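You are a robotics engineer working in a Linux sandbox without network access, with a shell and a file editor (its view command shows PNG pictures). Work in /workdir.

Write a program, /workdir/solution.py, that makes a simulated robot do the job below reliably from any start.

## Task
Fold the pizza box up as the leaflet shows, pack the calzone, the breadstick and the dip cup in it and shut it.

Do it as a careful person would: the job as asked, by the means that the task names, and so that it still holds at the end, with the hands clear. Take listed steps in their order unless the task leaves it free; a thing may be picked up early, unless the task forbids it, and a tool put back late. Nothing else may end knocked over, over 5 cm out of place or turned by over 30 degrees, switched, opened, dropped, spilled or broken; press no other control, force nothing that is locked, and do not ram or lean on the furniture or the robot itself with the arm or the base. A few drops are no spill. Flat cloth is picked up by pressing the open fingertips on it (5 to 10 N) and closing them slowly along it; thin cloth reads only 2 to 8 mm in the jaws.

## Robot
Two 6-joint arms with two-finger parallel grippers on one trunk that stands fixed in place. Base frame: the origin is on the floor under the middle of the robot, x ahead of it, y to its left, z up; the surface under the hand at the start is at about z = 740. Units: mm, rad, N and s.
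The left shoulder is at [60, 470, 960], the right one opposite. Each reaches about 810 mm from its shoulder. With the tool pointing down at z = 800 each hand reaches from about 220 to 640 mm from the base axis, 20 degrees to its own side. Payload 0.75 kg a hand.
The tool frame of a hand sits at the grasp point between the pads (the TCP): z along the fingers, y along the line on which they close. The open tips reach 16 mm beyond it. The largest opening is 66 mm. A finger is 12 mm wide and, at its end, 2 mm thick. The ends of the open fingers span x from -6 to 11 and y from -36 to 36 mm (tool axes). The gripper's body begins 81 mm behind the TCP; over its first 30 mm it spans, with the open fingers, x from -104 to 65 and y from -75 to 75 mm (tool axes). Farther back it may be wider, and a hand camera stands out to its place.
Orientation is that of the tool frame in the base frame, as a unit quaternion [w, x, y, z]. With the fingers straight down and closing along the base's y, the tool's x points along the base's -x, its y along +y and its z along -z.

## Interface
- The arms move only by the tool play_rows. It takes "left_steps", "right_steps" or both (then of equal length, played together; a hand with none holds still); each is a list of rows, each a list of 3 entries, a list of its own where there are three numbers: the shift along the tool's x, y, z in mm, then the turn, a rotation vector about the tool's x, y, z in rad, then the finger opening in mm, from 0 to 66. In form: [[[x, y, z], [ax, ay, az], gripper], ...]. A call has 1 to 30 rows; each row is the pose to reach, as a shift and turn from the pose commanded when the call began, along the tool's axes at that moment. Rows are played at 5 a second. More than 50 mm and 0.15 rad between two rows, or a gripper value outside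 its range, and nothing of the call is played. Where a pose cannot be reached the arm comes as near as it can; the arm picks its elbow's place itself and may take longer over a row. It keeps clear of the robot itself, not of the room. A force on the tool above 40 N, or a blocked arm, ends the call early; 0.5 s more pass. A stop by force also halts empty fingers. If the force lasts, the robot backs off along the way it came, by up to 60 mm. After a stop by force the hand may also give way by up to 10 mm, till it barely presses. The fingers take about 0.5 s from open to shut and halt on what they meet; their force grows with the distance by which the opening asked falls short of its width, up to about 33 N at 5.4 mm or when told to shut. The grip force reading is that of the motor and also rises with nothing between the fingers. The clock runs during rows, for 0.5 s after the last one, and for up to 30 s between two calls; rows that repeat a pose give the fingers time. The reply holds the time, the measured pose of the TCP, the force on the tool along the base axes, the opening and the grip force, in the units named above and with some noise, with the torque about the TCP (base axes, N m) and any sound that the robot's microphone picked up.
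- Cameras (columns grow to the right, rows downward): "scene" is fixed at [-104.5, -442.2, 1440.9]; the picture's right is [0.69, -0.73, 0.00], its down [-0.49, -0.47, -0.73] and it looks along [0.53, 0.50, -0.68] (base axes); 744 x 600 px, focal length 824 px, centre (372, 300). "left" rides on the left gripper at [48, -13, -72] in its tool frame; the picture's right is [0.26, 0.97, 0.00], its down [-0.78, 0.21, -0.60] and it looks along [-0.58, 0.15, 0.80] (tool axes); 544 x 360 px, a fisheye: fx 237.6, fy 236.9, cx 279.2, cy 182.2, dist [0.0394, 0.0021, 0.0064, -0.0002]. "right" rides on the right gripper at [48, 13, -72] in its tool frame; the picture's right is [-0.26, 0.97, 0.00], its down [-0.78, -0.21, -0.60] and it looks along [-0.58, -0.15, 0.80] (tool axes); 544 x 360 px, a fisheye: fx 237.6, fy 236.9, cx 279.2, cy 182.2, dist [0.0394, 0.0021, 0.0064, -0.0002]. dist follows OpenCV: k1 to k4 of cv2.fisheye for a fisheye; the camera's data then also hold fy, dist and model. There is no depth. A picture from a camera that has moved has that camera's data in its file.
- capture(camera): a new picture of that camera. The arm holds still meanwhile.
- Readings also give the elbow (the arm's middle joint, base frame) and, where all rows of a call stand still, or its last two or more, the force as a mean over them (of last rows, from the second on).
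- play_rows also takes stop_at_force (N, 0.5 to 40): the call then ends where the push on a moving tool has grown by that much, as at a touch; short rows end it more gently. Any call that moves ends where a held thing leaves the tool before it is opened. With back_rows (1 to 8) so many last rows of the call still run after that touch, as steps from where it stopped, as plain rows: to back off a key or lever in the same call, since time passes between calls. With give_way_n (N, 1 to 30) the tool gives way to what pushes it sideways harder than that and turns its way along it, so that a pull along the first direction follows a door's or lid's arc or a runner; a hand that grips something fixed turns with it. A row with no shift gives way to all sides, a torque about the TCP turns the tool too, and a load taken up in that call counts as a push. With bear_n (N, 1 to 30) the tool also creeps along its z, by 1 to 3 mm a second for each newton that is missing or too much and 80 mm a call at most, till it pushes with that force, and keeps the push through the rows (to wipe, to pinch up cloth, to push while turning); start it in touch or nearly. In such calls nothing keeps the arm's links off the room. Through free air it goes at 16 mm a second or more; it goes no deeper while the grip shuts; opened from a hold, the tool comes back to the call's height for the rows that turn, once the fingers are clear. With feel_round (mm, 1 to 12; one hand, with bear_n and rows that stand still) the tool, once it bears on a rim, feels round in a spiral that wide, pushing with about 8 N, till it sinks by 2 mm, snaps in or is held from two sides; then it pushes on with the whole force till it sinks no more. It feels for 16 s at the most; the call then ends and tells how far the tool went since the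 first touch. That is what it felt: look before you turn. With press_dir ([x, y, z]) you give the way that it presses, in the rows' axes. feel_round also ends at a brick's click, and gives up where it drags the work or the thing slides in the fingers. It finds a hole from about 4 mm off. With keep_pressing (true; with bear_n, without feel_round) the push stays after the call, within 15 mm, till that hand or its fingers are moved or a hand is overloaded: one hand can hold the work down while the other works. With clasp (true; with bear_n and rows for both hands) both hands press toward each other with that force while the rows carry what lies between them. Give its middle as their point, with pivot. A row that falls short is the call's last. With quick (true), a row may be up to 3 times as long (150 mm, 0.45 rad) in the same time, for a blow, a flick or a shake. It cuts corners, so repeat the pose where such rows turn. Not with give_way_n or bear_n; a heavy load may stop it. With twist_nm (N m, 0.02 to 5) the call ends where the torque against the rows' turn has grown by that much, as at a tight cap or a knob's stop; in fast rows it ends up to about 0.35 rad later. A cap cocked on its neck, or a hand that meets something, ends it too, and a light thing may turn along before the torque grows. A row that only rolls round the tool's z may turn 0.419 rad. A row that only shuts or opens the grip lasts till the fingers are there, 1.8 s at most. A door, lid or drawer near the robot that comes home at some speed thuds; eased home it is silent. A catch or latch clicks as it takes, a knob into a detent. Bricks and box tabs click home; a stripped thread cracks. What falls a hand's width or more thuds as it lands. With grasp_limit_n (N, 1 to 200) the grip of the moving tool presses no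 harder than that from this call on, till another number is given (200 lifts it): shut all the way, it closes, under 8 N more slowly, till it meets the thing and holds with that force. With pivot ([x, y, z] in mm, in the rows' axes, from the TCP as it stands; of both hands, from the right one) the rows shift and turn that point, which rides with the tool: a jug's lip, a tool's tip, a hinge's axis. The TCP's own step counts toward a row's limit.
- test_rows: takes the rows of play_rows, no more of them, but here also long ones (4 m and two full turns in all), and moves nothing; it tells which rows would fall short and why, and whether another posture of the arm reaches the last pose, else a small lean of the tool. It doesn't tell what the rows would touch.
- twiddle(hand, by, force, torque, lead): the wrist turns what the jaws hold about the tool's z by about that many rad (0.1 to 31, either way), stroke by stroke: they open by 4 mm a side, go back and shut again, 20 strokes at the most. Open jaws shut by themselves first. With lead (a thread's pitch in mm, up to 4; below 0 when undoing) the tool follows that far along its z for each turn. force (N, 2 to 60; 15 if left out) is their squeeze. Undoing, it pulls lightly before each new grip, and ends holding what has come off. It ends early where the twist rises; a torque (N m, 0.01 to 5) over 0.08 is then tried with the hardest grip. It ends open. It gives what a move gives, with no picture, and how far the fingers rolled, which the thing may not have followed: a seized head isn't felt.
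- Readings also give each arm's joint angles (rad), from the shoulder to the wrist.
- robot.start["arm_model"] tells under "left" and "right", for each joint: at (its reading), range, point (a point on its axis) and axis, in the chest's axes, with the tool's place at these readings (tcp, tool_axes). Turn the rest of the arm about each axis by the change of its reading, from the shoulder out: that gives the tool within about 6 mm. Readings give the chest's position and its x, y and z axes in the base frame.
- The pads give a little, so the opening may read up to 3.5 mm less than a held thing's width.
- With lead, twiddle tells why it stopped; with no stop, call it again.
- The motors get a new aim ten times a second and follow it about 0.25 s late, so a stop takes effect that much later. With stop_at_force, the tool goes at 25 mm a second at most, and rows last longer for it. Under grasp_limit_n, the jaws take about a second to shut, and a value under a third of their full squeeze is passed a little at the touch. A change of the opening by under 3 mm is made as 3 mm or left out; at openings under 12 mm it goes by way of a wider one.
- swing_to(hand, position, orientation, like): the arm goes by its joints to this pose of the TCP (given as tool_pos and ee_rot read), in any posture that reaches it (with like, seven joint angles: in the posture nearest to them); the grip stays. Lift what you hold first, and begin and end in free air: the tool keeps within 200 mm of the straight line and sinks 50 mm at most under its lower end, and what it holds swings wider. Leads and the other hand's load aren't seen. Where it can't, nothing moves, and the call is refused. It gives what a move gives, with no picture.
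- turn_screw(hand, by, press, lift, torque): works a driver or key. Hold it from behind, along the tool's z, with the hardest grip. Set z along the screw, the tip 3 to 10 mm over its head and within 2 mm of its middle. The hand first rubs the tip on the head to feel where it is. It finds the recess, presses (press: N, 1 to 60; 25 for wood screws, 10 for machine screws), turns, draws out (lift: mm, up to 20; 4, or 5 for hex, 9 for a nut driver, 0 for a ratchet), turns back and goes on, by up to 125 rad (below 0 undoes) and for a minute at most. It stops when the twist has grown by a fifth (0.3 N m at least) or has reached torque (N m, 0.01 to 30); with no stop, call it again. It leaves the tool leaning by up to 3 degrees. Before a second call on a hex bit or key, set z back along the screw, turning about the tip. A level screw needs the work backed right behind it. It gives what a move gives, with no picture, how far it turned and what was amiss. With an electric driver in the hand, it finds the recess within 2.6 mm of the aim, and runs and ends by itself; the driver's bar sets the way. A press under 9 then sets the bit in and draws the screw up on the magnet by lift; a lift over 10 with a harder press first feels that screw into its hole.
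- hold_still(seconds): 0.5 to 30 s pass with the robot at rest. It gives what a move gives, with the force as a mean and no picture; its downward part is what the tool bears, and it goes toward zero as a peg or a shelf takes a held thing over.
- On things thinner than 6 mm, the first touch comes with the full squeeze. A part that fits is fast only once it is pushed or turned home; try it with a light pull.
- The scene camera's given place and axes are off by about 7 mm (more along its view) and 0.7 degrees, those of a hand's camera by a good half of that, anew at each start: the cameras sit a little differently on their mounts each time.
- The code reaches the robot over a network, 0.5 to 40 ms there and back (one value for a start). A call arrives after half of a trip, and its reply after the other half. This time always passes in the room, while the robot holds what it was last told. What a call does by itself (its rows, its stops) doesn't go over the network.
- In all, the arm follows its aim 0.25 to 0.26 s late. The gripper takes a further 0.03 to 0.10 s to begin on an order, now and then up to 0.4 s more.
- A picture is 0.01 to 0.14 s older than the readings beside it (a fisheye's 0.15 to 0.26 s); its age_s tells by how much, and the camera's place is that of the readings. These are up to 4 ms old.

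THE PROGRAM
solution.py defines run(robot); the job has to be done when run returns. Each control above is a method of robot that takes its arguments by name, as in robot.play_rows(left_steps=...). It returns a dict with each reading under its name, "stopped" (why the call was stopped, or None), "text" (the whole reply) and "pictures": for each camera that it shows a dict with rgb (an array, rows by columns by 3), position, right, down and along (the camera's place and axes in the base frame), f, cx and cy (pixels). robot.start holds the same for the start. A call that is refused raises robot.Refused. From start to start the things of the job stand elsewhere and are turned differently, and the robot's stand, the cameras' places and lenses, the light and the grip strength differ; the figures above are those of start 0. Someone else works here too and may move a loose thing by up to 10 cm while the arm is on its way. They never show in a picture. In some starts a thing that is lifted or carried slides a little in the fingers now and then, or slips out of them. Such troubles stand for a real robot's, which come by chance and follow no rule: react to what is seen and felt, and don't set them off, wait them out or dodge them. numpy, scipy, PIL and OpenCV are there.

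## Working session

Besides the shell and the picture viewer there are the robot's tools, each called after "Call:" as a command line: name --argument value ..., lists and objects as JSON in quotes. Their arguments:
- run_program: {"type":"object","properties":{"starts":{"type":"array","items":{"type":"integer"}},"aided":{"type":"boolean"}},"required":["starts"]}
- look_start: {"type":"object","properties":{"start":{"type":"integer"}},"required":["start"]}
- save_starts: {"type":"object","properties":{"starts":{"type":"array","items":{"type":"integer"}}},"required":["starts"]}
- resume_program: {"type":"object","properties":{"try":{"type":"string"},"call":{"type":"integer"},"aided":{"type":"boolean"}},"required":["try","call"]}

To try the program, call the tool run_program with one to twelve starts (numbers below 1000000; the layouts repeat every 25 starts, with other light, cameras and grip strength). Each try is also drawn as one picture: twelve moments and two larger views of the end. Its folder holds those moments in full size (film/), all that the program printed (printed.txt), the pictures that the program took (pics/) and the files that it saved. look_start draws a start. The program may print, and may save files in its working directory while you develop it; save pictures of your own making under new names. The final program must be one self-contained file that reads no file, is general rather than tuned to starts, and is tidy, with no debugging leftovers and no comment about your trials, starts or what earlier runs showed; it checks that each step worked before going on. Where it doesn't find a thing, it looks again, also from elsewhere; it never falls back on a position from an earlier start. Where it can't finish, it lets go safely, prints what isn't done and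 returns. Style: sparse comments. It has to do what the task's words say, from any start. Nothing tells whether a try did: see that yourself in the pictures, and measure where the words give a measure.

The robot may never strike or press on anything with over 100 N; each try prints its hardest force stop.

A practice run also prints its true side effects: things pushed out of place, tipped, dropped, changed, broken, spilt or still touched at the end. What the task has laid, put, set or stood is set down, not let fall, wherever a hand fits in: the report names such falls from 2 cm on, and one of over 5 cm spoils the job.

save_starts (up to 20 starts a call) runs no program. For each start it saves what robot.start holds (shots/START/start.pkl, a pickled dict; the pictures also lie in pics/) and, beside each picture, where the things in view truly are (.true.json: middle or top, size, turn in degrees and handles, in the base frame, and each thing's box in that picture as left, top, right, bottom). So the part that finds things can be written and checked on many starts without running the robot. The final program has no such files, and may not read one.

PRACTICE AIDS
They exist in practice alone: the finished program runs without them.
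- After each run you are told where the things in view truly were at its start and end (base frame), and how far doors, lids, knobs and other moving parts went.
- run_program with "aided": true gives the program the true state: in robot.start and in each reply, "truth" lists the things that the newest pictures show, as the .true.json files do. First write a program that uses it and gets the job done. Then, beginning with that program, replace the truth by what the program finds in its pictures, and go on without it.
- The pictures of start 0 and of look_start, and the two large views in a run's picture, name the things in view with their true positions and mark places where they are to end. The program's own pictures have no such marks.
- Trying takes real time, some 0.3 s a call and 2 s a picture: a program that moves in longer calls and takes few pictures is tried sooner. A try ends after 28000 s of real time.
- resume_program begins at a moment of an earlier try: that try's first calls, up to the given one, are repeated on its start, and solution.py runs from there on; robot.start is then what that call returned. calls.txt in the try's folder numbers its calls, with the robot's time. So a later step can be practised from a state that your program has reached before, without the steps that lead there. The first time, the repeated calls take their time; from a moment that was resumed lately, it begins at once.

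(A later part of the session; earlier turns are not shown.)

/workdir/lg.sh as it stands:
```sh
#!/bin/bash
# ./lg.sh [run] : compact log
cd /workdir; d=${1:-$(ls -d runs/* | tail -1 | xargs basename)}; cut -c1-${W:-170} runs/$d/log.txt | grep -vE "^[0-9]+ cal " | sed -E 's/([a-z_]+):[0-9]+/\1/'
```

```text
truly, at the end (base frame, mm): pizza box middle [377.0, 93.0, 741.0], turned 0.0 degrees; pizza box left back ear middle [320.0, 182.0, 767.0], turned to 89.4 degrees (shut 90.0, open 0.0); pizza box back wall middle [378.0, 186.0, 767.0], turned to 87.6 degrees (shut 90.0, open 0.0); pizza box lid middle [377.0, 100.0, 791.0], turned to 93.6 degrees (shut 90.0, open 0.0); pizza box left lid wing middle [295.0, 98.0, 771.0], turned to 89.5 degrees (shut 90.0, open 0.0); pizza box left side middle [291.0, 94.0, 767.0], turned to 89.5 degrees (shut 90.0, open 0.0); pizza box right side middle [464.0, 93.0, 767.0], turned to 89.5 degrees (shut 90.0, open 0.0); serving board middle [502.0, -180.0, 745.0], turned -84.0 degrees; pizza box wall top middle [377.0, 5.0, 793.0], turned to 89.4 degrees (shut 90.0, open 0.0); pizza box inner wall middle [377.0, 9.0, 767.0], turned to 89.8 degrees (shut 90.0, open 0.0); pizza box front wall middle [377.0, 1.0, 767.0], turned to 89.4 degrees (shut 90.0, open 0.0)
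truly, parts that move: pizza box left side turns from 90 (shut) to 0 (open) degrees: 0 at the start, 0 to 163.2 on the way, 89.5 at the end; pizza box left front ear turns from 90 (shut) to 0 (open) degrees: -0 at the start, -78.8 to 149.9 on the way, 89.6 at the end; pizza box left back ear turns from 90 (shut) to 0 (open) degrees: 0 at the start, -78.8 to 141.3 on the way, 89.4 at the end; pizza box inner wall turns from 90 (shut) to 0 (open) degrees: 0 at the start, 0 to 110.5 on the way, 89.8 at the end; pizza box front wall turns from 90 (shut) to 0 (open) degrees: -0 at the start, -6.5 to 90.5 on the way, 89.4 at the end; pizza box wall top turns from 90 (shut) to 0 (open) degrees: -0 at the start, -0.3 to 95.9 on the way, 89.4 at the end; pizza box back wall turns from 90 (shut) to 0 (open) degrees: -0 at the start, -1.6 to 90.5 on the way, 87.6 at the end; pizza box left lid wing turns from 90 (shut) to 0 (open) degrees: 0 at the start, 0 to 172 on the way, 89.5 at the end
cal 14 misfit 3.6 d=[3,4] 1  edge 280.0
!! 69 fold the near side the finger slid off the edge
!! 113 fold the far side the finger slid off the edge
!! 129 fold the far side the finger slid off the edge
!! 359 fold the near wing the finger slid off the edge
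!! 380 fold the near wing the finger slid over the edge
!! 433 fold the far wing the finger slid off the edge
!! 449 fold the far wing the finger slid off the edge
!! 466 fold the far wing the finger slid off the edge
!! 483 fold the far wing the finger slid off the edge
!! 500 fold the far wing the finger slid off the edge
!! 530 fold the far wing a move was cut short
!! 566 fold the flap a move was cut short
ALL DONE
729 calls 1998 s @=377,93,0 fr=89 to=89 in=90 ba=88 li=94 fl=86 ns=90 nfe=90 nbe=89 nw=90 fs=90 ffe=90 fbe=90 fw=88 cal=[347,68,754,-89,0] bre=[418,94,753,-89,0] dip=[353,141,756,8,0] ser=[502,-180,745,-84,0]

start 3: the program ran to its end; ended at 801 s after 300 calls; force stops 1, the hardest at 40 N; side effects: none; picture: runs/081_start3/film.png
truly, at the start (base frame, mm): pizza box middle [492.0, 129.0, 741.0], turned -5.0 degrees; calzone middle [356.0, -176.0, 761.0], turned -87.0 degrees; pizza box inside top [493.0, 131.0, 743.0], turned -5.0 degrees; breadstick middle [441.0, -181.0, 760.0], turned -100.0 degrees; dip cup middle [521.0, -187.0, 762.0], turned -84.0 degrees; pizza box left side middle [381.0, 139.0, 741.0], turned to 0.0 degrees (shut 90.0, open 0.0); pizza box left back ear middle [391.0, 255.0, 741.0], turned to 0.0 degrees (shut 90.0, open 0.0); pizza box back wall middle [502.0, 246.0, 741.0], turned to -0.0 degrees (shut 90.0, open 0.0); pizza box left front ear middle [371.0, 22.0, 741.0], turned to -0.0 degrees (shut 90.0, open 0.0); serving board middle [441.0, -181.0, 745.0], turned -94.0 degrees; pizza box left lid wing middle [411.0, 370.0, 741.0], turned to 0.0 degrees (shut 90.0, open 0.0); pizza box front wall middle [482.0, 12.0, 741.0], turned to -0.0 degrees (shut 90.0, open 0.0); pizza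 box lid middle [512.0, 358.0, 741.0], turned to 0.0 degrees (shut 90.0, open 0.0); pizza box wall top middle [480.0, -16.0, 741.0], turned to -0.0 degrees (shut 90.0, open 0.0); pizza box right side middle [604.0, 120.0, 741.0], turned to 0.0 degrees (shut 90.0, open 0.0); pizza box right back ear middle [614.0, 236.0, 741.0], turned to 0.0 degrees (shut 90.0, open 0.0)
truly, at the end (base frame, mm): pizza box middle [391.0, 107.0, 742.0], turned -1.0 degrees; calzone middle [356.0, -176.0, 761.0], turned -87.0 degrees; pizza box inside top [391.0, 108.0, 743.0], turned -1.0 degrees; breadstick middle [441.0, -181.0, 760.0], turned -100.0 degrees; dip cup middle [521.0, -187.0, 762.0], turned -84.0 degrees; pizza box inner wall middle [389.0, -48.0, 781.0], turned to 3.3 degrees (shut 90.0, open 0.0); pizza box right front ear middle [448.0, 14.0, 768.0], turned to 83.4 degrees (shut 90.0, open 0.0); pizza box wall top middle [389.0, -37.0, 755.0], turned to 50.3 degrees (shut 90.0, open 0.0); pizza box lid flap middle [396.0, 443.0, 742.0], turned to 0.1 degrees (shut 90.0, open 0.0); pizza box front wall middle [389.0, -10.0, 747.0], turned to 11.9 degrees (shut 90.0, open 0.0); pizza box right side middle [479.0, 105.0, 767.0], turned to 87.6 degrees (shut 90.0, open 0.0); pizza box left lid wing middle [293.0, 341.0, 742.0], turned to 0.1 degrees (shut 90.0, open 0.0); pizza box left front ear middle [332.0, 16.0, 767.0], turned to 83.3 degrees (shut 90.0, open 0.0); pizza box lid middle [395.0, 336.0, 741.0], turned to 0.0 degrees (shut 90.0, open 0.0); serving board middle [441.0, -181.0, 745.0], turned -94.0 degrees; pizza box right lid wing middle [497.0, 338.0, 742.0], turned to 0.1 degrees (shut 90.0, open 0.0)
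truly, parts that move: pizza box left side turns from 90 (shut) to 0 (open) degrees: 0 at the start, 0 to 162.4 on the way, 89.9 at the end; pizza box left back ear turns from 90 (shut) to 0 (open) degrees: 0 at the start, -78.4 to 141.5 on the way, 83.9 at the end; pizza box back wall turns from 90 (shut) to 0 (open) degrees: -0 at the start, -1.9 to 1.4 on the way, -0 at the end; pizza box left front ear turns from 90 (shut) to 0 (open) degrees: -0 at the start, -78.2 to 150.6 on the way, 83.3 at the end; pizza box left lid wing turns from 90 (shut) to 0 (open) degrees: 0 at the start, 0 to 0.1 on the way, 0.1 at the end; pizza box front wall turns from 90 (shut) to 0 (open) degrees: -0 at the start, -6.2 to 79.8 on the way, 11.9 at the end; pizza box lid turns from 90 (shut) to 0 (open) degrees: 0 at the start, -0.6 to 0.1 on the way, 0 at the end; pizza box wall top turns from 90 (shut) to 0 (open) degrees: -0 at the start, -0.2 to 50.4 on the way, 50.3 at the end
cal 14 misfit 3.7 d=[0,9] 1  edge 280.0
!! 83 fold the far side the finger slid off the edge
!! 129 fold the near side a move was cut short
!! 265 roll the inner wall over the right arm finds no way to roll the inner wall over
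!! 280 roll the inner wall over the right arm finds no way to roll the inner wall over
!! 284 roll the inner wall over the right arm finds no way to roll the inner wall over
!! 288 roll the inner wall over the right arm finds no way to roll the inner wall over
!! 292 roll the inner wall over the right arm finds no way to roll the inner wall over
!! 296 roll the inner wall over the right arm finds no way to roll the inner wall over
STUCK in the inner wall could not roll the inner wall over
300 calls 976 s @=391,107,-1 fr=12 to=50 in=3 ns=90 nfe=83 nbe=84 fs=88 ffe=83 fbe=84 cal=[356,-176,761,-87,0] bre=[441,-181,760,-100,0] dip=[521,-187,762,-84,0] ser=[441,-181,745,-94,0]

start 7: the program ran to its end; ended at 1438 s after 608 calls; force stops 0; side effects: none; picture: runs/081_start7/film.png
truly, at the start (base frame, mm): pizza box middle [483.0, 43.0, 742.0], turned 2.0 degrees; calzone middle [444.0, -265.0, 761.0], turned 104.0 degrees; pizza box inside top [483.0, 45.0, 743.0], turned 2.0 degrees; breadstick middle [360.0, -276.0, 760.0], turned 91.0 degrees; dip cup middle [280.0, -285.0, 762.0], turned 107.0 degrees; pizza box left side middle [371.0, 39.0, 742.0], turned to -0.0 degrees (shut 90.0, open 0.0); pizza box left back ear middle [366.0, 156.0, 742.0], turned to 0.0 degrees (shut 90.0, open 0.0); pizza box left front ear middle [375.0, -78.0, 742.0], turned to -0.0 degrees (shut 90.0, open 0.0); pizza box back wall middle [478.0, 161.0, 742.0], turned to -0.0 degrees (shut 90.0, open 0.0); serving board middle [360.0, -276.0, 745.0], turned 97.0 degrees; pizza box left lid wing middle [372.0, 272.0, 741.0], turned to 0.0 degrees (shut 90.0, open 0.0); pizza box front wall middle [487.0, -74.0, 742.0], turned to 0.0 degrees (shut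 90.0, open 0.0); pizza box wall top middle [488.0, -103.0, 742.0], turned to 0.0 degrees (shut 90.0, open 0.0); pizza box lid middle [474.0, 273.0, 741.0], turned to 0.0 degrees (shut 90.0, open 0.0); pizza box inner wall middle [489.0, -131.0, 741.0], turned to 0.0 degrees (shut 90.0, open 0.0); pizza box right side middle [595.0, 48.0, 742.0], turned to -0.0 degrees (shut 90.0, open 0.0)
truly, at the end (base frame, mm): pizza box right back ear middle [428.0, 185.0, 767.0], turned to 89.4 degrees (shut 90.0, open 0.0); pizza box back wall middle [370.0, 187.0, 767.0], turned to 87.6 degrees (shut 90.0, open 0.0); pizza box lid middle [374.0, 101.0, 790.0], turned to 93.8 degrees (shut 90.0, open 0.0); pizza box right lid wing middle [456.0, 102.0, 770.0], turned to 87.9 degrees (shut 90.0, open 0.0); pizza box right side middle [461.0, 98.0, 767.0], turned to 89.5 degrees (shut 90.0, open 0.0); pizza box left back ear middle [312.0, 180.0, 767.0], turned to 89.4 degrees (shut 90.0, open 0.0); pizza box left lid wing middle [292.0, 95.0, 770.0], turned to 89.8 degrees (shut 90.0, open 0.0); pizza box wall top middle [377.0, 6.0, 792.0], turned to 91.1 degrees (shut 90.0, open 0.0); pizza box left side middle [287.0, 91.0, 767.0], turned to 89.5 degrees (shut 90.0, open 0.0); serving board middle [360.0, -276.0, 745.0], turned 97.0 degrees; leaflet middle [710.0, 214.0, 873.0], turned -88.0 degrees; pizza box inner wall middle [377.0, 10.0, 767.0], turned to 88.1 degrees (shut 90.0, open 0.0); pizza box front wall middle [378.0, 2.0, 767.0], turned to 89.4 degrees (shut 90.0, open 0.0)
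truly, parts that move: pizza box left side turns from 90 (shut) to 0 (open) degrees: -0 at the start, -0 to 163.4 on the way, 89.5 at the end; pizza box left back ear turns from 90 (shut) to 0 (open) degrees: 0 at the start, -78.8 to 142.8 on the way, 89.4 at the end; pizza box left front ear turns from 90 (shut) to 0 (open) degrees: -0 at the start, -78.8 to 143.2 on the way, 89.6 at the end; pizza box back wall turns from 90 (shut) to 0 (open) degrees: -0 at the start, -1.7 to 90.5 on the way, 87.6 at the end; pizza box left lid wing turns from 90 (shut) to 0 (open) degrees: 0 at the start, 0 to 172 on the way, 89.8 at the end; pizza box front wall turns from 90 (shut) to 0 (open) degrees: 0 at the start, -5.8 to 90.5 on the way, 89.4 at the end; pizza box wall top turns from 90 (shut) to 0 (open) degrees: 0 at the start, 0 to 97.1 on the way, 91.1 at the end; pizza box lid turns from 90 (shut) to 0 (open) degrees: 0 at the start, -1.6 to 93.8 on the way, 93.8 at the end
cal 14 misfit 3.7 d=[5,0] 0  edge 184.0
!! 98 fold the far side the finger slid off the edge
!! 114 fold the far side the finger slid off the edge
!! 220 fold the far front ear the left arm finds no way to turn the far front ear in
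!! 360 fold the far wing the finger slid off the edge
!! 400 fold the flap the left arm cannot reach [363. 443. 756.]
!! 412 fold the flap the left arm cannot reach [362. 443. 756.]
!! 424 fold the flap the left arm cannot reach [362. 443. 756.]
ALL DONE
608 calls 1713 s @=374,94,2 fr=89 to=91 in=88 ba=88 li=94 fl=86 ns=90 nfe=90 nbe=89 nw=90 fs=90 ffe=90 fbe=89 fw=88 cal=[345,65,754,90,0] bre=[415,96,753,94,0] dip=[348,141,756,96,0] ser=[360,-276,745,97,0]

start 8: the program ran to its end; ended at 949 s after 374 calls; force stops 1, the hardest at 40 N; side effects: none; picture: runs/081_start8/film.png
truly, at the start (base frame, mm): pizza box middle [338.0, 118.0, 741.0], turned 2.0 degrees; calzone middle [303.0, -161.0, 761.0], turned -88.0 degrees; pizza box inside top [338.0, 119.0, 743.0], turned 2.0 degrees; breadstick middle [388.0, -168.0, 760.0], turned -101.0 degrees; dip cup middle [468.0, -175.0, 762.0], turned -85.0 degrees; serving board middle [388.0, -168.0, 745.0], turned -95.0 degrees; pizza box left side middle [226.0, 113.0, 741.0], turned to 0.0 degrees (shut 90.0, open 0.0); pizza box inner wall middle [345.0, -57.0, 741.0], turned to 0.0 degrees (shut 90.0, open 0.0); pizza box left front ear middle [231.0, -5.0, 741.0], turned to -0.0 degrees (shut 90.0, open 0.0); pizza box front wall middle [343.0, 0.0, 741.0], turned to -0.0 degrees (shut 90.0, open 0.0); pizza box wall top middle [344.0, -28.0, 741.0], turned to -0.0 degrees (shut 90.0, open 0.0); pizza box left back ear middle [221.0, 229.0, 741.0], turned to 0.0 degrees (shut 90.0, open 0.0); pizza box back wall middle [333.0, 235.0, 741.0], turned to -0.0 degrees (shut 90.0, open 0.0); pizza box right front ear middle [455.0, 5.0, 741.0], turned to -0.0 degrees (shut 90.0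, open 0.0); pizza box right side middle [450.0, 123.0, 741.0], turned to 0.0 degrees (shut 90.0, open 0.0); pizza box right back ear middle [445.0, 239.0, 741.0], turned to 0.0 degrees (shut 90.0, open 0.0)
truly, at the end (base frame, mm): pizza box middle [419.0, 76.0, 742.0], turned 1.0 degrees; calzone middle [303.0, -161.0, 761.0], turned -88.0 degrees; pizza box inside top [419.0, 78.0, 743.0], turned 1.0 degrees; breadstick middle [388.0, -168.0, 760.0], turned -101.0 degrees; dip cup middle [468.0, -175.0, 762.0], turned -85.0 degrees; pizza box inner wall middle [420.0, -79.0, 781.0], turned to 1.4 degrees (shut 90.0, open 0.0); pizza box left side middle [332.0, 75.0, 767.0], turned to 90.1 degrees (shut 90.0, open 0.0); pizza box right front ear middle [478.0, -14.0, 768.0], turned to 83.6 degrees (shut 90.0, open 0.0); pizza box left back ear middle [360.0, 167.0, 767.0], turned to 83.9 degrees (shut 90.0, open 0.0); pizza box left front ear middle [362.0, -15.0, 767.0], turned to 84.3 degrees (shut 90.0, open 0.0); pizza box wall top middle [420.0, -67.0, 756.0], turned to 49.4 degrees (shut 90.0, open 0.0); pizza box front wall middle [420.0, -40.0, 747.0], turned to 12.7 degrees (shut 90.0, open 0.0); pizza box right back ear middle [477.0, 168.0, 768.0], turned to 84.4 degrees (shut 90.0, open 0.0); pizza box right side middle [506.0, 77.0, 767.0], turned to 87.8 degrees (shut 90.0, open 0.0); pizza box back wall middle [417.0, 194.0, 742.0], turned to -0.0 degrees (shut 90.0, open 0.0); serving board middle [388.0, -168.0, 745.0], turned -95.0 degrees
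truly, parts that move: pizza box left side turns from 90 (shut) to 0 (open) degrees: 0 at the start, 0 to 162.2 on the way, 90.1 at the end; pizza box inner wall turns from 90 (shut) to 0 (open) degrees: 0 at the start, 0 to 13.8 on the way, 1.4 at the end; pizza box left front ear turns from 90 (shut) to 0 (open) degrees: -0 at the start, -78 to 143.1 on the way, 84.3 at the end; pizza box front wall turns from 90 (shut) to 0 (open) degrees: -0 at the start, -5.8 to 82 on the way, 12.7 at the end; pizza box wall top turns from 90 (shut) to 0 (open) degrees: -0 at the start, -0.2 to 49.5 on the way, 49.4 at the end; pizza box left back ear turns from 90 (shut) to 0 (open) degrees: 0 at the start, -78.2 to 150 on the way, 83.9 at the end; pizza box back wall turns from 90 (shut) to 0 (open) degrees: -0 at the start, -1.8 to 1.4 on the way, -0 at the end; pizza box right front ear turns from 90 (shut) to 0 (open) degrees: -0 at the start, -69.4 to 141.8 on the way, 83.6 at the end
cal 14 misfit 3.2 d=[5,-3] 0  edge 184.0
!! 75 fold the near side the finger slid off the edge
!! 113 fold the far side the finger slid off the edge
!! 135 fold the far side the finger slid off the edge
!! 181 fold the near side a move was cut short
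!! 265 fold the front the right arm finds no way to raise the front wall
!! 339 roll the inner wall over the right arm finds no way to roll the inner wall over
!! 346 roll the inner wall over the right arm finds no way to roll the inner wall over
!! 350 roll the inner wall over the right arm finds no way to roll the inner wall over
!! 354 roll the inner wall over the right arm finds no way to roll the inner wall over
!! 366 roll the inner wall over the right arm finds no way to roll the inner wall over
!! 370 roll the inner wall over the right arm finds no way to roll the inner wall over
STUCK in the inner wall could not roll the inner wall over
374 calls 1130 s @=419,76,1 fr=13 to=49 in=1 ns=90 nfe=84 nbe=84 fs=88 ffe=84 fbe=84 cal=[303,-161,761,-88,0] bre=[388,-168,760,-101,0] dip=[468,-175,762,-85,0] ser=[388,-168,745,-95,0]

start 11: the program ran to its end; ended at 1372 s after 575 calls; force stops 0; side effects: none; picture: runs/081_start11/film.png
truly, at the start (base frame, mm): pizza box middle [381.0, 62.0, 741.0], turned 21.0 degrees; calzone middle [437.0, -268.0, 761.0], turned -78.0 degrees; pizza box inside top [380.0, 64.0, 743.0], turned 21.0 degrees; breadstick middle [522.0, -260.0, 760.0], turned -91.0 degrees; dip cup middle [602.0, -252.0, 762.0], turned -75.0 degrees; serving board middle [522.0, -260.0, 745.0], turned -85.0 degrees; pizza box left side middle [276.0, 22.0, 741.0], turned to 0.0 degrees (shut 90.0, open 0.0); pizza box left back ear middle [235.0, 131.0, 741.0], turned to 0.0 degrees (shut 90.0, open 0.0); pizza box inner wall middle [443.0, -101.0, 741.0], turned to -0.0 degrees (shut 90.0, open 0.0); pizza box back wall middle [339.0, 172.0, 741.0], turned to -0.0 degrees (shut 90.0, open 0.0); pizza box wall top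 middle [433.0, -74.0, 741.0], turned to -0.0 degrees (shut 90.0, open 0.0); pizza box left front ear middle [318.0, -87.0, 741.0], turned to -0.0 degrees (shut 90.0, open 0.0); pizza box front wall middle [423.0, -47.0, 741.0], turned to -0.0 degrees (shut 90.0, open 0.0); pizza box left lid wing middle [203.0, 243.0, 741.0], turned to 0.0 degrees (shut 90.0, open 0.0); pizza box lid middle [299.0, 277.0, 741.0], turned to -0.0 degrees (shut 90.0, open 0.0); pizza box right side middle [486.0, 103.0, 741.0], turned to -0.0 degrees (shut 90.0, open 0.0)
truly, at the end (base frame, mm): pizza box middle [394.0, 97.0, 741.0], turned 1.0 degrees; pizza box back wall middle [393.0, 190.0, 767.0], turned to 87.6 degrees (shut 90.0, open 0.0); pizza box right lid wing middle [475.0, 102.0, 771.0], turned to 93.6 degrees (shut 90.0, open 0.0); pizza box right side middle [481.0, 98.0, 767.0], turned to 89.4 degrees (shut 90.0, open 0.0); pizza box lid middle [394.0, 104.0, 791.0], turned to 93.4 degrees (shut 90.0, open 0.0); pizza box left lid wing middle [312.0, 100.0, 771.0], turned to 88.9 degrees (shut 90.0, open 0.0); pizza box left side middle [308.0, 96.0, 767.0], turned to 89.4 degrees (shut 90.0, open 0.0); pizza box wall top middle [396.0, 8.0, 793.0], turned to 90.5 degrees (shut 90.0, open 0.0); pizza box inner wall middle [396.0, 12.0, 767.0], turned to 88.7 degrees (shut 90.0, open 0.0); pizza box front wall middle [396.0, 5.0, 767.0], turned to 89.4 degrees (shut 90.0, open 0.0); serving board middle [522.0, -260.0, 745.0], turned -85.0 degrees; leaflet middle [801.0, 63.0, 873.0], turned -94.0 degrees
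truly, parts that move: pizza box left side turns from 90 (shut) to 0 (open) degrees: 0 at the start, 0 to 163.2 on the way, 89.4 at the end; pizza box left back ear turns from 90 (shut) to 0 (open) degrees: 0 at the start, -78.8 to 142.9 on the way, 89.5 at the end; pizza box inner wall turns from 90 (shut) to 0 (open) degrees: -0 at the start, -0 to 110.5 on the way, 88.7 at the end; pizza box back wall turns from 90 (shut) to 0 (open) degrees: -0 at the start, -1.9 to 90.5 on the way, 87.6 at the end; pizza box wall top turns from 90 (shut) to 0 (open) degrees: -0 at the start, -0.3 to 97.2 on the way, 90.5 at the end; pizza box left front ear turns from 90 (shut) to 0 (open) degrees: -0 at the start, -78.8 to 143.2 on the way, 89.6 at the end; pizza box front wall turns from 90 (shut) to 0 (open) degrees: -0 at the start, -7.1 to 90.5 on the way, 89.4 at the end; pizza box left lid wing turns from 90 (shut) to 0 (open) degrees: 0 at the start, 0 to 172 on the way, 88.9 at the end
cal 14 misfit 3.3 d=[0,-1] 0  edge 232.0
!! 96 fold the far side the finger slid off the edge
!! 362 fold the far wing the finger slid off the edge
ALL DONE
575 calls 1704 s @=394,97,1 fr=89 to=90 in=89 ba=88 li=93 fl=86 ns=89 nfe=90 nbe=90 nw=89 fs=89 ffe=90 fbe=90 fw=94 cal=[364,71,754,-89,0] bre=[435,101,753,-91,0] dip=[368,146,756,-51,0] ser=[522,-260,745,-85,0]

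start 12: the program ran to its end; ended at 737 s after 292 calls; force stops 1, the hardest at 40 N; side effects: none; picture: runs/081_start12/film.png
truly, at the start (base frame, mm): pizza box middle [405.0, 228.0, 741.0], turned 7.0 degrees; calzone middle [531.0, -136.0, 761.0], turned 95.0 degrees; pizza box inside top [405.0, 230.0, 743.0], turned 7.0 degrees; breadstick middle [446.0, -133.0, 760.0], turned 82.0 degrees; dip cup middle [366.0, -131.0, 762.0], turned 98.0 degrees; serving board middle [446.0, -133.0, 745.0], turned 88.0 degrees; pizza box inner wall middle [426.0, 55.0, 741.0], turned to 0.0 degrees (shut 90.0, open 0.0); pizza box left side middle [294.0, 215.0, 741.0], turned to 0.0 degrees (shut 90.0, open 0.0); pizza box wall top middle [423.0, 83.0, 741.0], turned to -0.0 degrees (shut 90.0, open 0.0); pizza box left front ear middle [308.0, 98.0, 741.0], turned to -0.0 degrees (shut 90.0, open 0.0); pizza box front wall middle [419.0, 112.0, 741.0], turned to -0.0 degrees (shut 90.0, open 0.0); pizza box back wall middle [391.0, 345.0, 741.0], turned to -0.0 degrees (shut 90.0, open 0.0); pizza box left back ear middle [280.0, 331.0, 741.0], turned to 0.0 degrees (shut 90.0, open 0.0); pizza box right side middle [516.0, 242.0, 741.0], turned to 0.0 degrees (shut 90.0, open 0.0); pizza box right front ear middle [530.0, 125.0, 741.0], turned to -0.0 degrees (shut 90.0, open 0.0); pizza box right back ear middle [502.0, 358.0, 741.0], turned to 0.0 degrees (shut 90.0, open 0.0)
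truly, at the end (base frame, mm): pizza box middle [418.0, 129.0, 742.0], turned 0.0 degrees; calzone middle [531.0, -136.0, 761.0], turned 95.0 degrees; pizza box inside top [418.0, 131.0, 743.0], turned 0.0 degrees; breadstick middle [446.0, -133.0, 760.0], turned 82.0 degrees; dip cup middle [364.0, -131.0, 762.0], turned 99.0 degrees; pizza box inner wall middle [419.0, -27.0, 781.0], turned to 1.3 degrees (shut 90.0, open 0.0); pizza box left side middle [332.0, 129.0, 767.0], turned to 90.0 degrees (shut 90.0, open 0.0); pizza box left back ear middle [360.0, 220.0, 767.0], turned to 83.8 degrees (shut 90.0, open 0.0); pizza box wall top middle [419.0, -14.0, 756.0], turned to 48.5 degrees (shut 90.0, open 0.0); pizza box right front ear middle [478.0, 37.0, 769.0], turned to 81.7 degrees (shut 90.0, open 0.0); pizza box left front ear middle [361.0, 37.0, 767.0], turned to 83.6 degrees (shut 90.0, open 0.0); pizza box front wall middle [419.0, 12.0, 747.0], turned to 13.1 degrees (shut 90.0, open 0.0); serving board middle [446.0, -133.0, 745.0], turned 88.0 degrees; pizza box right back ear middle [477.0, 221.0, 769.0], turned to 83.2 degrees (shut 90.0, open 0.0); pizza box right side middle [506.0, 129.0, 767.0], turned to 86.9 degrees (shut 90.0, open 0.0); pizza box back wall middle [418.0, 246.0, 742.0], turned to -0.2 degrees (shut 90.0, open 0.0)
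truly, parts that move: pizza box inner wall turns from 90 (shut) to 0 (open) degrees: 0 at the start, 0 to 13.5 on the way, 1.3 at the end; pizza box left side turns from 90 (shut) to 0 (open) degrees: 0 at the start, 0 to 162.6 on the way, 90 at the end; pizza box wall top turns from 90 (shut) to 0 (open) degrees: -0 at the start, -0.2 to 48.7 on the way, 48.5 at the end; pizza box left front ear turns from 90 (shut) to 0 (open) degrees: -0 at the start, -78 to 143.7 on the way, 83.6 at the end; pizza box front wall turns from 90 (shut) to 0 (open) degrees: -0 at the start, -6.1 to 81.8 on the way, 13.1 at the end; pizza box back wall turns from 90 (shut) to 0 (open) degrees: -0 at the start, -1.8 to 0.5 on the way, -0.2 at the end; pizza box left back ear turns from 90 (shut) to 0 (open) degrees: 0 at the start, -78.2 to 142.4 on the way, 83.8 at the end; pizza box right side turns from 90 (shut) to 0 (open) degrees: 0 at the start, 0 to 162.7 on the way, 86.9 at the end
cal 14 misfit 3.7 d=[4,-2] -0  edge 232.0
!! 84 fold the far side the finger slid off the edge
!! 131 fold the near side a move was cut short
!! 249 roll the inner wall over the right arm finds no way to roll the inner wall over
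!! 264 roll the inner wall over the right arm finds no way to roll the inner wall over
!! 276 roll the inner wall over the right arm finds no way to roll the inner wall over
!! 280 roll the inner wall over the right arm finds no way to roll the inner wall over
!! 284 roll the inner wall over the right arm finds no way to roll the inner wall over
!! 288 roll the inner wall over the right arm finds no way to roll the inner wall over
STUCK in the inner wall could not roll the inner wall over
292 calls 913 s @=418,129,0 fr=13 to=48 in=1 ns=90 nfe=84 nbe=84 fs=87 ffe=82 fbe=83 cal=[531,-136,761,95,0] bre=[446,-133,760,82,0] dip=[364,-131,762,99,0] ser=[446,-133,745,88,0]

start 13: the program ran to its end; ended at 314 s after 101 calls; force stops 0; side effects: none; picture: runs/081_start13/film.png
truly, at the start (base frame, mm): pizza box middle [397.0, 9.0, 741.0], turned 4.0 degrees; calzone middle [331.0, -291.0, 761.0], turned -83.0 degrees; pizza box inside top [397.0, 10.0, 743.0], turned 4.0 degrees; breadstick middle [416.0, -290.0, 760.0], turned -96.0 degrees; dip cup middle [496.0, -290.0, 762.0], turned -80.0 degrees; pizza box left side middle [285.0, 1.0, 741.0], turned to 0.0 degrees (shut 90.0, open 0.0); pizza box left front ear middle [293.0, -116.0, 741.0], turned to -0.0 degrees (shut 90.0, open 0.0); pizza box left back ear middle [277.0, 118.0, 741.0], turned to 0.0 degrees (shut 90.0, open 0.0); pizza box front wall middle [405.0, -108.0, 741.0], turned to -0.0 degrees (shut 90.0, open 0.0); pizza box wall top middle [406.0, -137.0, 741.0], turned to -0.0 degrees (shut 90.0, open 0.0); pizza box back wall middle [389.0, 126.0, 741.0], turned to -0.0 degrees (shut 90.0, open 0.0); pizza box inner wall middle [408.0, -165.0, 741.0], turned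 to 0.0 degrees (shut 90.0, open 0.0); pizza box right side middle [509.0, 16.0, 741.0], turned to 0.0 degrees (shut 90.0, open 0.0); pizza box right front ear middle [516.0, -101.0, 741.0], turned to -0.0 degrees (shut 90.0, open 0.0); serving board middle [416.0, -290.0, 745.0], turned -90.0 degrees; pizza box left lid wing middle [279.0, 234.0, 741.0], turned to 0.0 degrees (shut 90.0, open 0.0)
truly, at the end (base frame, mm): pizza box middle [397.0, 9.0, 741.0], turned 4.0 degrees; calzone middle [331.0, -291.0, 761.0], turned -83.0 degrees; pizza box inside top [397.0, 10.0, 743.0], turned 4.0 degrees; breadstick middle [416.0, -290.0, 760.0], turned -96.0 degrees; dip cup middle [496.0, -290.0, 762.0], turned -80.0 degrees; pizza box left side middle [285.0, 1.0, 741.0], turned to 0.0 degrees (shut 90.0, open 0.0); pizza box front wall middle [405.0, -108.0, 741.0], turned to -0.0 degrees (shut 90.0, open 0.0); pizza box left front ear middle [293.0, -116.0, 741.0], turned to -0.0 degrees (shut 90.0, open 0.0); pizza box wall top middle [406.0, -137.0, 741.0], turned to -0.0 degrees (shut 90.0, open 0.0); pizza box inner wall middle [408.0, -165.0, 741.0], turned to 0.0 degrees (shut 90.0, open 0.0); pizza box right side middle [509.0, 16.0, 741.0], turned to 0.0 degrees (shut 90.0, open 0.0); pizza box back wall middle [389.0, 126.0, 741.0], turned to -0.0 degrees (shut 90.0, open 0.0); pizza box right front ear middle [516.0, -101.0, 741.0], turned to -0.0 degrees (shut 90.0, open 0.0); pizza box left back ear middle [277.0, 118.0, 741.0], turned to 0.0 degrees (shut 90.0, open 0.0); pizza box lid flap middle [374.0, 345.0, 741.0], turned to 0.0 degrees (shut 90.0, open 0.0); pizza box right back ear middle [501.0, 133.0, 741.0], turned to 0.0 degrees (shut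 90.0, open 0.0)
truly, parts that move: pizza box left side turns from 90 (shut) to 0 (open) degrees: 0 at the start, 0 to 0 on the way, 0 at the end; pizza box left front ear turns from 90 (shut) to 0 (open) degrees: -0 at the start, -0 to -0 on the way, -0 at the end; pizza box left back ear turns from 90 (shut) to 0 (open) degrees: 0 at the start, 0 to 0 on the way, 0 at the end; pizza box front wall turns from 90 (shut) to 0 (open) degrees: -0 at the start, -0 to -0 on the way, -0 at the end; pizza box wall top turns from 90 (shut) to 0 (open) degrees: -0 at the start, -0 to -0 on the way, -0 at the end; pizza box back wall turns from 90 (shut) to 0 (open) degrees: -0 at the start, -0 to -0 on the way, -0 at the end; pizza box inner wall turns from 90 (shut) to 0 (open) degrees: 0 at the start, 0 to 0 on the way, 0 at the end; pizza box right side turns from 90 (shut) to 0 (open) degrees: 0 at the start, 0 to 0 on the way, 0 at the end
STUCK in finding the box the flat box is not found
101 calls 338 s @=397,9,4 cal=[331,-291,761,-83,0] bre=[416,-290,760,-96,0] dip=[496,-290,762,-80,0] ser=[416,-290,745,-90,0]
```

```bash
cd /workdir
for s in 10 13; do grep " cal " runs/081_start$s/log.txt | awk '{printf "%s%s:%s ", $3,$4,$7} END {print ""}'; done; for s in 3 8 12; do W=130 ./lg.sh 081_start$s | sed -n '/crease the wall/,$p' | awk '/^==/||/inspect/' | head -7; done
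```

```text
l79:0.2 l71:1.0 l72:1.0 r106:1.0 r109:1.0 r83:1.0 r84:1.7 r101:2.2 r124:2.6 r83:2.9 l94:0.2 l72:0.5 l71:0.8 r107:0.8 r106:0.8 r83:0.8 r83:2.1 r98:2.6 r125:4.0 r81:4.3 l96:0.2 l70:0.5 l71:0.8 r103:0.8 r106:0.8 r82:1.2 r83:2.0 r101:2.5 r124:3.5 r82:3.7 
l73:0.1 l98:0.5 l112:2.6 l91:3.6 l97:4.0 l83:3.9 l62:4.2 r68:4.2 r83:4.2 l83:0.1 l100:0.8 l114:1.2 l92:2.9 l96:3.3 l84:3.5 l61:3.6 r67:3.6 r80:3.6 l81:0.1 l100:1.3 l115:1.6 l94:2.6 l97:2.8 l83:3.1 l58:3.4 r68:3.4 r76:3.4 
== crease the wall's top call 226 t 691
241 inspect l 274/288 s1 d=[-1,8] 1 fr=13/12 to=38/36
== crease the wall's top call 241 t 729
257 inspect l 130/136 s1 d=[-2,6] 1 fr=12/11 to=54/50
== carry to [385. 100.] left near side call 257
265 inspect l 124/127 s0 d=[-1,7] 1 
== roll the inner wall over call 265 t 795
== crease the wall's top call 315 t 864
331 inspect l 137/145 s1 d=[6,-3] -0 fr=13/12 to=44/50
== carry to [385. 100.] left near side call 331
339 inspect l 121/123 s0 d=[5,-2] -1 
== roll the inner wall over call 339 t 926
346 inspect r 116/120 s1 d=[6,-3] -1 fr=14/12 to=34/49 in=16/1
== roll the inner wall over call 346 t 962
== crease the wall's top call 227 t 676
241 inspect l 248/268 s1 d=[6,-1] -0 fr=12/12 to=48/49
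== carry to [385. 100.] left near side call 241
249 inspect l 117/122 s0 d=[4,-1] -1 
== roll the inner wall over call 249 t 734
== carry to [425. 100.] left near side call 251
259 inspect l 120/124 s0 d=[3,-2] -1 
```

```bash
cd /workdir && ls && wc -l src/*.py && cat src/eyes.py
```

```text
__pycache__
a_.py
avg.py
bites.py
ed.py
fake.py
food_c.py
food_t.py
last.sh
lg.sh
mk.sh
mont.py
pics
rect.py
runs
shots
solution.py
src
start0
t1.py
t2.py
t3.py
t4.py
tools.py
v
vt.py
   316 src/arm.py
    88 src/box.py
   145 src/box2.py
    47 src/dev.py
   168 src/dev2.py
    20 src/e1.py
    16 src/e10.py
     8 src/e11.py
    13 src/e12.py
    22 src/e13.py
     7 src/e14.py
    16 src/e15.py
    33 src/e16.py
     7 src/e17.py
    13 src/e18.py
    26 src/e19.py
    37 src/e2.py
     9 src/e20.py
    19 src/e21.py
     5 src/e22.py
     4 src/e23.py
     6 src/e24.py
     5 src/e25.py
    14 src/e26.py
     9 src/e27.py
     9 src/e28.py
     8 src/e29.py
    25 src/e3.py
     8 src/e30.py
    11 src/e31.py
     8 src/e32.py
     5 src/e33.py
    19 src/e4.py
    24 src/e5.py
    27 src/e6.py
    51 src/e7.py
    19 src/e8.py
     5 src/e9.py
   190 src/eyes.py
   195 src/f1.py
   198 src/job.py
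   117 src/kin.py
   116 src/kin2.py
    76 src/motion0.py
   139 src/motion1.py
   187 src/motion2.py
   604 src/ops.py
   485 src/ops_old.py
   153 src/view.py
  3732 total
GROUND = np.insert(np.mgrid[140:800:8, -450:760:8].transpose(1, 2, 0), 2, TABLE, 2).astype(float)
READING_ERRORS = np.tile([0.025, 0.02, 0.02, 0.05, 0.05, 0.05, 5, 5, 5, 0.008, 0.008, 0.008], 2)
SURVEY = [(0, 0, 350, 0), (90, -110, 250, 60), (90, 110, 300, 130), (-110, 120, 230, 180),
          (-120, -20, 330, 240), (-60, -130, 240, 300), (20, 30, 200, 200)]
BOARD = 10
FOOD = {"dip cup": ((54, 54), (-26, 46)), "calzone": ((86, 48), (-30, -27)), "breadstick": ((103, 28), (40, 0))}


class Item(namedtuple("Item", "foot heading size misfit")):
    def balls(self):
        """Spheres that cover the thing, as rows of centre and radius."""
        along = turn(Z * rad(self.heading))[:, 0] * (self.size[0] - self.size[1])
        return np.array([(*(self.foot + s * along + Z * 10), self.size[1] / 2) for s in np.linspace(-0.5, 0.5, 5)])


class Eyes(Rig):
    """Keeps track of the box and of the table around it, through the hand cameras."""

    def __init__(self, robot):
        super().__init__(robot)
        self.bare = np.full(GROUND.shape[:2], 0.6)
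        self.edge, self.things = 0, np.empty((0, 3))
        self.fixed, self.card_yellow, self.seen = {}, 60, None

    def snap(self, arm):
        return View(self.robot.capture(camera=arm.name)["pictures"][arm.name], arm, self.other(arm))

    def view(self, arm, points, eye, roll=None):
        """A picture of the points from near the given place, past the fingers."""
        target, home = points.mean(0), np.array([380, 0.5 * arm.chain.shoulder[1], max(eye[2], 980)]) - eye
        other = self.other(arm)
        centres, radii = other.balls(other.aim, other.step.width)
        ways = []
        for pull in (0, 50, 100, 170, 250):
            at = eye + home * pull / max(np.linalg.norm(home), 250)
            rays, to_arm = points - at, centres - at
            rays /= np.linalg.norm(rays, axis=1)[:, None]
            unhidden = np.all(np.sum(to_arm ** 2, 1) - (rays @ to_arm.T) ** 2 > radii ** 2, 1)
            for spin in range(0, 360, 20):
                for aside in (0, -22, 22):
                    R = axes(target - at, Y) @ turn(Z * rad(spin)) @ turn(X * rad(aside)) @ turn(Y * rad(11))
                    x, y, z = (rays @ R).T
                    seen = np.mean(unhidden & (np.abs(deg(np.arctan2(-x, z)) - 11) < 18) & (np.abs(y) < 0.8))
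                    twist = gap(pose(R=R), arm.step.T)[1] / 12 if roll is None else abs((spin - roll + 180) % 360 - 180) / 60
                    ways.append((pull / 250 + abs(aside) / 200 + twist - seen, Step(pose(at - R @ arm.eye, R), 66)))
        step = self.choose(arm, ways, lambda step: [step], beside=None if np.any(other.step.push) else NOTHING)
        if step is None:
            raise Stuck(f"the {arm.name} arm finds no place to look from")
        self.travel(arm, step)
        return self.snap(arm)

    def map_table(self, view):
        """Note where the table is bare, and from that its front edge and the things on it."""
        pale = (view.clear > 0) & (view.bright > 90) & (view.yellow < 25) & (view.red < 25)
        if pale.sum() < 500:
            return
        tint = np.median(view.yellow[pale]) + np.interp(view.bright, [80, 170], [20, 13])
        table = (view.yellow < tint) & (view.red < tint + 6) & (view.bright > 48)
        shown = view.open * (1 - cv2.dilate(view.silhouette(self.box), np.ones((11, 11), np.uint8)))
        pixels = view.project(GROUND)
        steep = np.linalg.norm(GROUND - view.camera[:3, 3], axis=2) < 2.1 * (view.camera[2, 3] - TABLE)
        self.bare += 0.4 * steep * (sample(shown, pixels) > 0.99) * (sample(table.astype(np.float32), pixels) - self.bare)
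        ahead = np.abs(GROUND[0, :, 1] - 150) < 300
        self.edge = GROUND[np.argmin(np.cumsum(np.mean(self.bare[:, ahead] - 0.55, 1))), 0, 0] + 4
        taken = cv2.morphologyEx((self.bare < 0.3).astype(np.uint8), cv2.MORPH_OPEN, np.ones((4, 4), np.uint8))
        taken[GROUND[..., 0] < self.edge + 20] = 0
        heights = np.minimum(10 * cv2.distanceTransform(taken, cv2.DIST_L2, 3) - 8, 28)[taken > 0]
        self.things = GROUND[taken > 0]
        self.loose = np.column_stack([self.things[:, :2], TABLE + heights, np.full(len(heights), 7)])[::2]

    def find_blank(self, view, guess, shift, yaw):
        box = guess.varied(search([view], guess, spread(shift, yaw), rounds=12, crowd=150))
        fit = view.fit(box, spread(25, 8, 25, 6), radii=(24, 18, 12, 8, 5, 3, 3))
        return fit if fit.hits > 40 and fit.share > 0.8 else None

    def adjust(self, sights):
        """Solve for the blank's place and the errors of both arms' readings; returns the worst misfit."""
        def misfits(x):
            place, rows = pose([x[0], x[1], TABLE], turn(Z * x[2])), []
            for view, fit in sights:
                errors = x[3:].reshape(2, 12)[int(view.arm is self.right)]
                D = inv(place) @ view.placed(errors[:6], errors[6:]) @ inv(view.camera) @ fit.box.place
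                noise = np.linalg.cholesky(0.3 * fit.covariance[:6, :6] + np.diag([0.6, 0.6, 0.6, 0.12, 0.12, 0.12]) ** 2)
                rows.append(np.linalg.solve(noise, np.r_[D[:3, 3], deg(turn_of(D[:3, :3]))]))
            return np.array(rows)

        first = sights[-1][1].box
        x = least_squares(lambda x: np.r_[misfits(x).ravel(), x[3:] / READING_ERRORS],
                          np.r_[first.place[:2, 3], rad(first.yaw), 0 * READING_ERRORS], x_scale=np.r_[9, 9, 0.03, READING_ERRORS]).x
        self.box = Box(pose([x[0], x[1], TABLE], turn(Z * x[2])))
        for arm, errors in zip((self.left, self.right), x[3:].reshape(2, 12)):
            arm.correct(errors[:6], errors[6:])
        return np.linalg.norm(misfits(x), axis=1).max()

    def calibrate(self):
        """Find the flat blank, and learn from many views of it where the hands truly are."""
        self.box = Box(pose([400, 100, TABLE]))
        for _ in range(3):
            sights = []
            for arm in (self.left, self.right):
                self.park(self.other(arm))
                for dx, dy, height, roll in SURVEY:
                    points = apply(self.box.place, RIM[::6])
                    points = points[np.argsort(np.linalg.norm(points - arm.chain.shoulder, axis=1))[:70]]
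                    out = (points.mean(0) - arm.chain.shoulder) * [1, 1, 0]
                    above = arm.chain.shoulder * [1, 1, 0] + out * min(1, 450 / np.linalg.norm(out))
                    above[0] = max(above[0], 350)
                    view = self.view(arm, points, above + [dx, dy, TABLE + height], roll)
                    fit = self.find_blank(view, self.box, 25, 6) or self.find_blank(view, self.box, 90, 30)
                    if fit:
                        sights.append((view, fit))
                        misfit = self.adjust(sights)
            if min(sum(view.arm is arm for view, _ in sights) for arm in (self.left, self.right)) >= 5 and misfit < 7:
                for view, _ in sights:
                    view.camera = view.placed(view.arm.offset, view.arm.mount)
                    self.map_table(view)
                self.card_yellow = np.median([view.level for view, _ in sights if view.arm is self.right])
                return
        raise Stuck("the flat box is not found")

    def track(self, views, creases={}, shift=4, yaw=1.5):
        """Fit the box to pictures; creases tells by how much those just worked on may be off."""
        creases = {name: 2.5 for name, angle in self.box.angles.items() if abs(angle) > 5} | creases
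        sigma = spread(shift, yaw, creases={name: off for name, off in creases.items() if name not in self.fixed})
        x = search(views, self.box, sigma, self.seen, crowd=110 + 2 * shift) if sigma.max() > 5 else None
        return merged(self.box, [view.fit(self.box, sigma, x) for view in views], sigma)

    def glance(self, arm):
        """Check the box's place from where the hand is."""
        fit = self.track([self.snap(arm)])
        if fit.share < 0.7 and fit.shown > 15 or fit.stray > 0.18:
            self.inspect(arm)
        elif fit.hits > 25:
            self.box = Box(fit.box.on_table().place, self.box.angles)

    def inspect(self, arm, creases={}, aside=0):
        """Look at the box, at the named creases from two sides, and from elsewhere if that leaves doubt."""
        names = [name for name in creases if creases[name] > 10]
        points = np.vstack([apply(self.box.frame(name), PANELS[name].rim[::2]) for name in names or ["base"]])
        points = np.vstack([points, apply(self.box.place, PANELS["base"].rim[::8])])
        _, y, z = apply(inv(self.box.place), points).mean(0) * [0, 0.8, 1] + [0, aside, 270 - aside / 2.5]
        views, fits, count = [], [], 2 if names else 1
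        for eye, enough in (((-110, y, z), 0.88), ((90, y - 20, z + 10), 0.85), ((-90, y + 70, z + 90), 0.8),
                            ((80, y - 90, z + 110), 0.75), ((-40, y - 40, z + 140), 0.7)):
            views.append(self.view(arm, points, apply(self.box.place, eye)))
            if len(views) < count:
                continue
            for shift in (8, 60 if len(views) == count else 120):
                fit = self.track(views[-count:], creases, shift, 1 + shift / 3)
                if fit.hits > 35 * count and fit.stray < 0.18:
                    fits.append((fit, views[-1]))
                fit, source = max(fits, key=lambda found: found[0].share, default=(None, None))
                if fit and fit.share > enough:
                    self.seen = self.box = fit.box.on_table()
                    self.map_table(source)
                    return
        raise Stuck("the box is not recognised")

    def footing(self, view, pixels):
        """The height of what a thing with this outline lies on: the box's floor, the board or the table."""
        if np.abs(apply(inv(self.box.place), view.on_plane(pixels.mean(0), TABLE + 15))[:2]).max() < 85:
            return TABLE + CARD
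        inside = cv2.fillConvexPoly(np.ones(view.red.shape, np.uint8), pixels.astype(np.int32), 0)
        ring = (np.abs(cv2.distanceTransform(inside, cv2.DIST_L2, 3) - 7) < 3) & (view.open > 0)
        return TABLE + BOARD * (np.mean(view.red[ring] > 0.35 * self.card_yellow) > 0.4)

    def find_food(self, view, foot=None):
        """The calzone, the breadstick and the cup, as far as the picture shows them whole."""
        found = {}
        lid = (view.red > 0.4 * self.card_yellow + 3.5 * np.maximum(view.yellow - 4, 0)) & (view.bright > 110)
        crust = (view.yellow > 1.17 * self.card_yellow) & (view.yellow + view.red > 2.05 * self.card_yellow)
        for mask, height in ((lid, 25), (crust, 9)):
            mask = cv2.morphologyEx(mask.astype(np.uint8), cv2.MORPH_CLOSE, np.ones((3, 3), np.uint8))
            mask = cv2.morphologyEx(mask, cv2.MORPH_OPEN, np.ones((5, 5), np.uint8))
            for contour in cv2.findContours(mask, cv2.RETR_EXTERNAL, cv2.CHAIN_APPROX_NONE)[0]:
                pixels = cv2.convexHull(contour)[:, 0].astype(float)
                if len(pixels) < 6 or sample(view.open, pixels[None]).min() < 0.5:
                    continue
                level = foot or self.footing(view, pixels)
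                outline = view.on_plane(pixels, level + height)[:, :2].astype(np.float32)
                m = cv2.moments(outline)
                heading = 0.5 * np.arctan2(2 * m["mu11"], m["mu20"] - m["mu02"])
                R = turn(Z * heading)[:2, :2]
                low, high = (outline @ R).min(0), (outline @ R).max(0)
                middle = cv2.minEnclosingCircle(outline)[0] if height == 25 else R @ (low + high) / 2
                for name, (size, _) in FOOD.items():
                    misfit = np.abs(((high - low) / size - 1) * [1, 0.6]).max()
                    if (name == "dip cup") == (height == 25) and misfit < (found[name].misfit if name in found else 0.18):
                        found[name] = Item(np.r_[middle, level], deg(heading), np.array(size), misfit)
        return found
```

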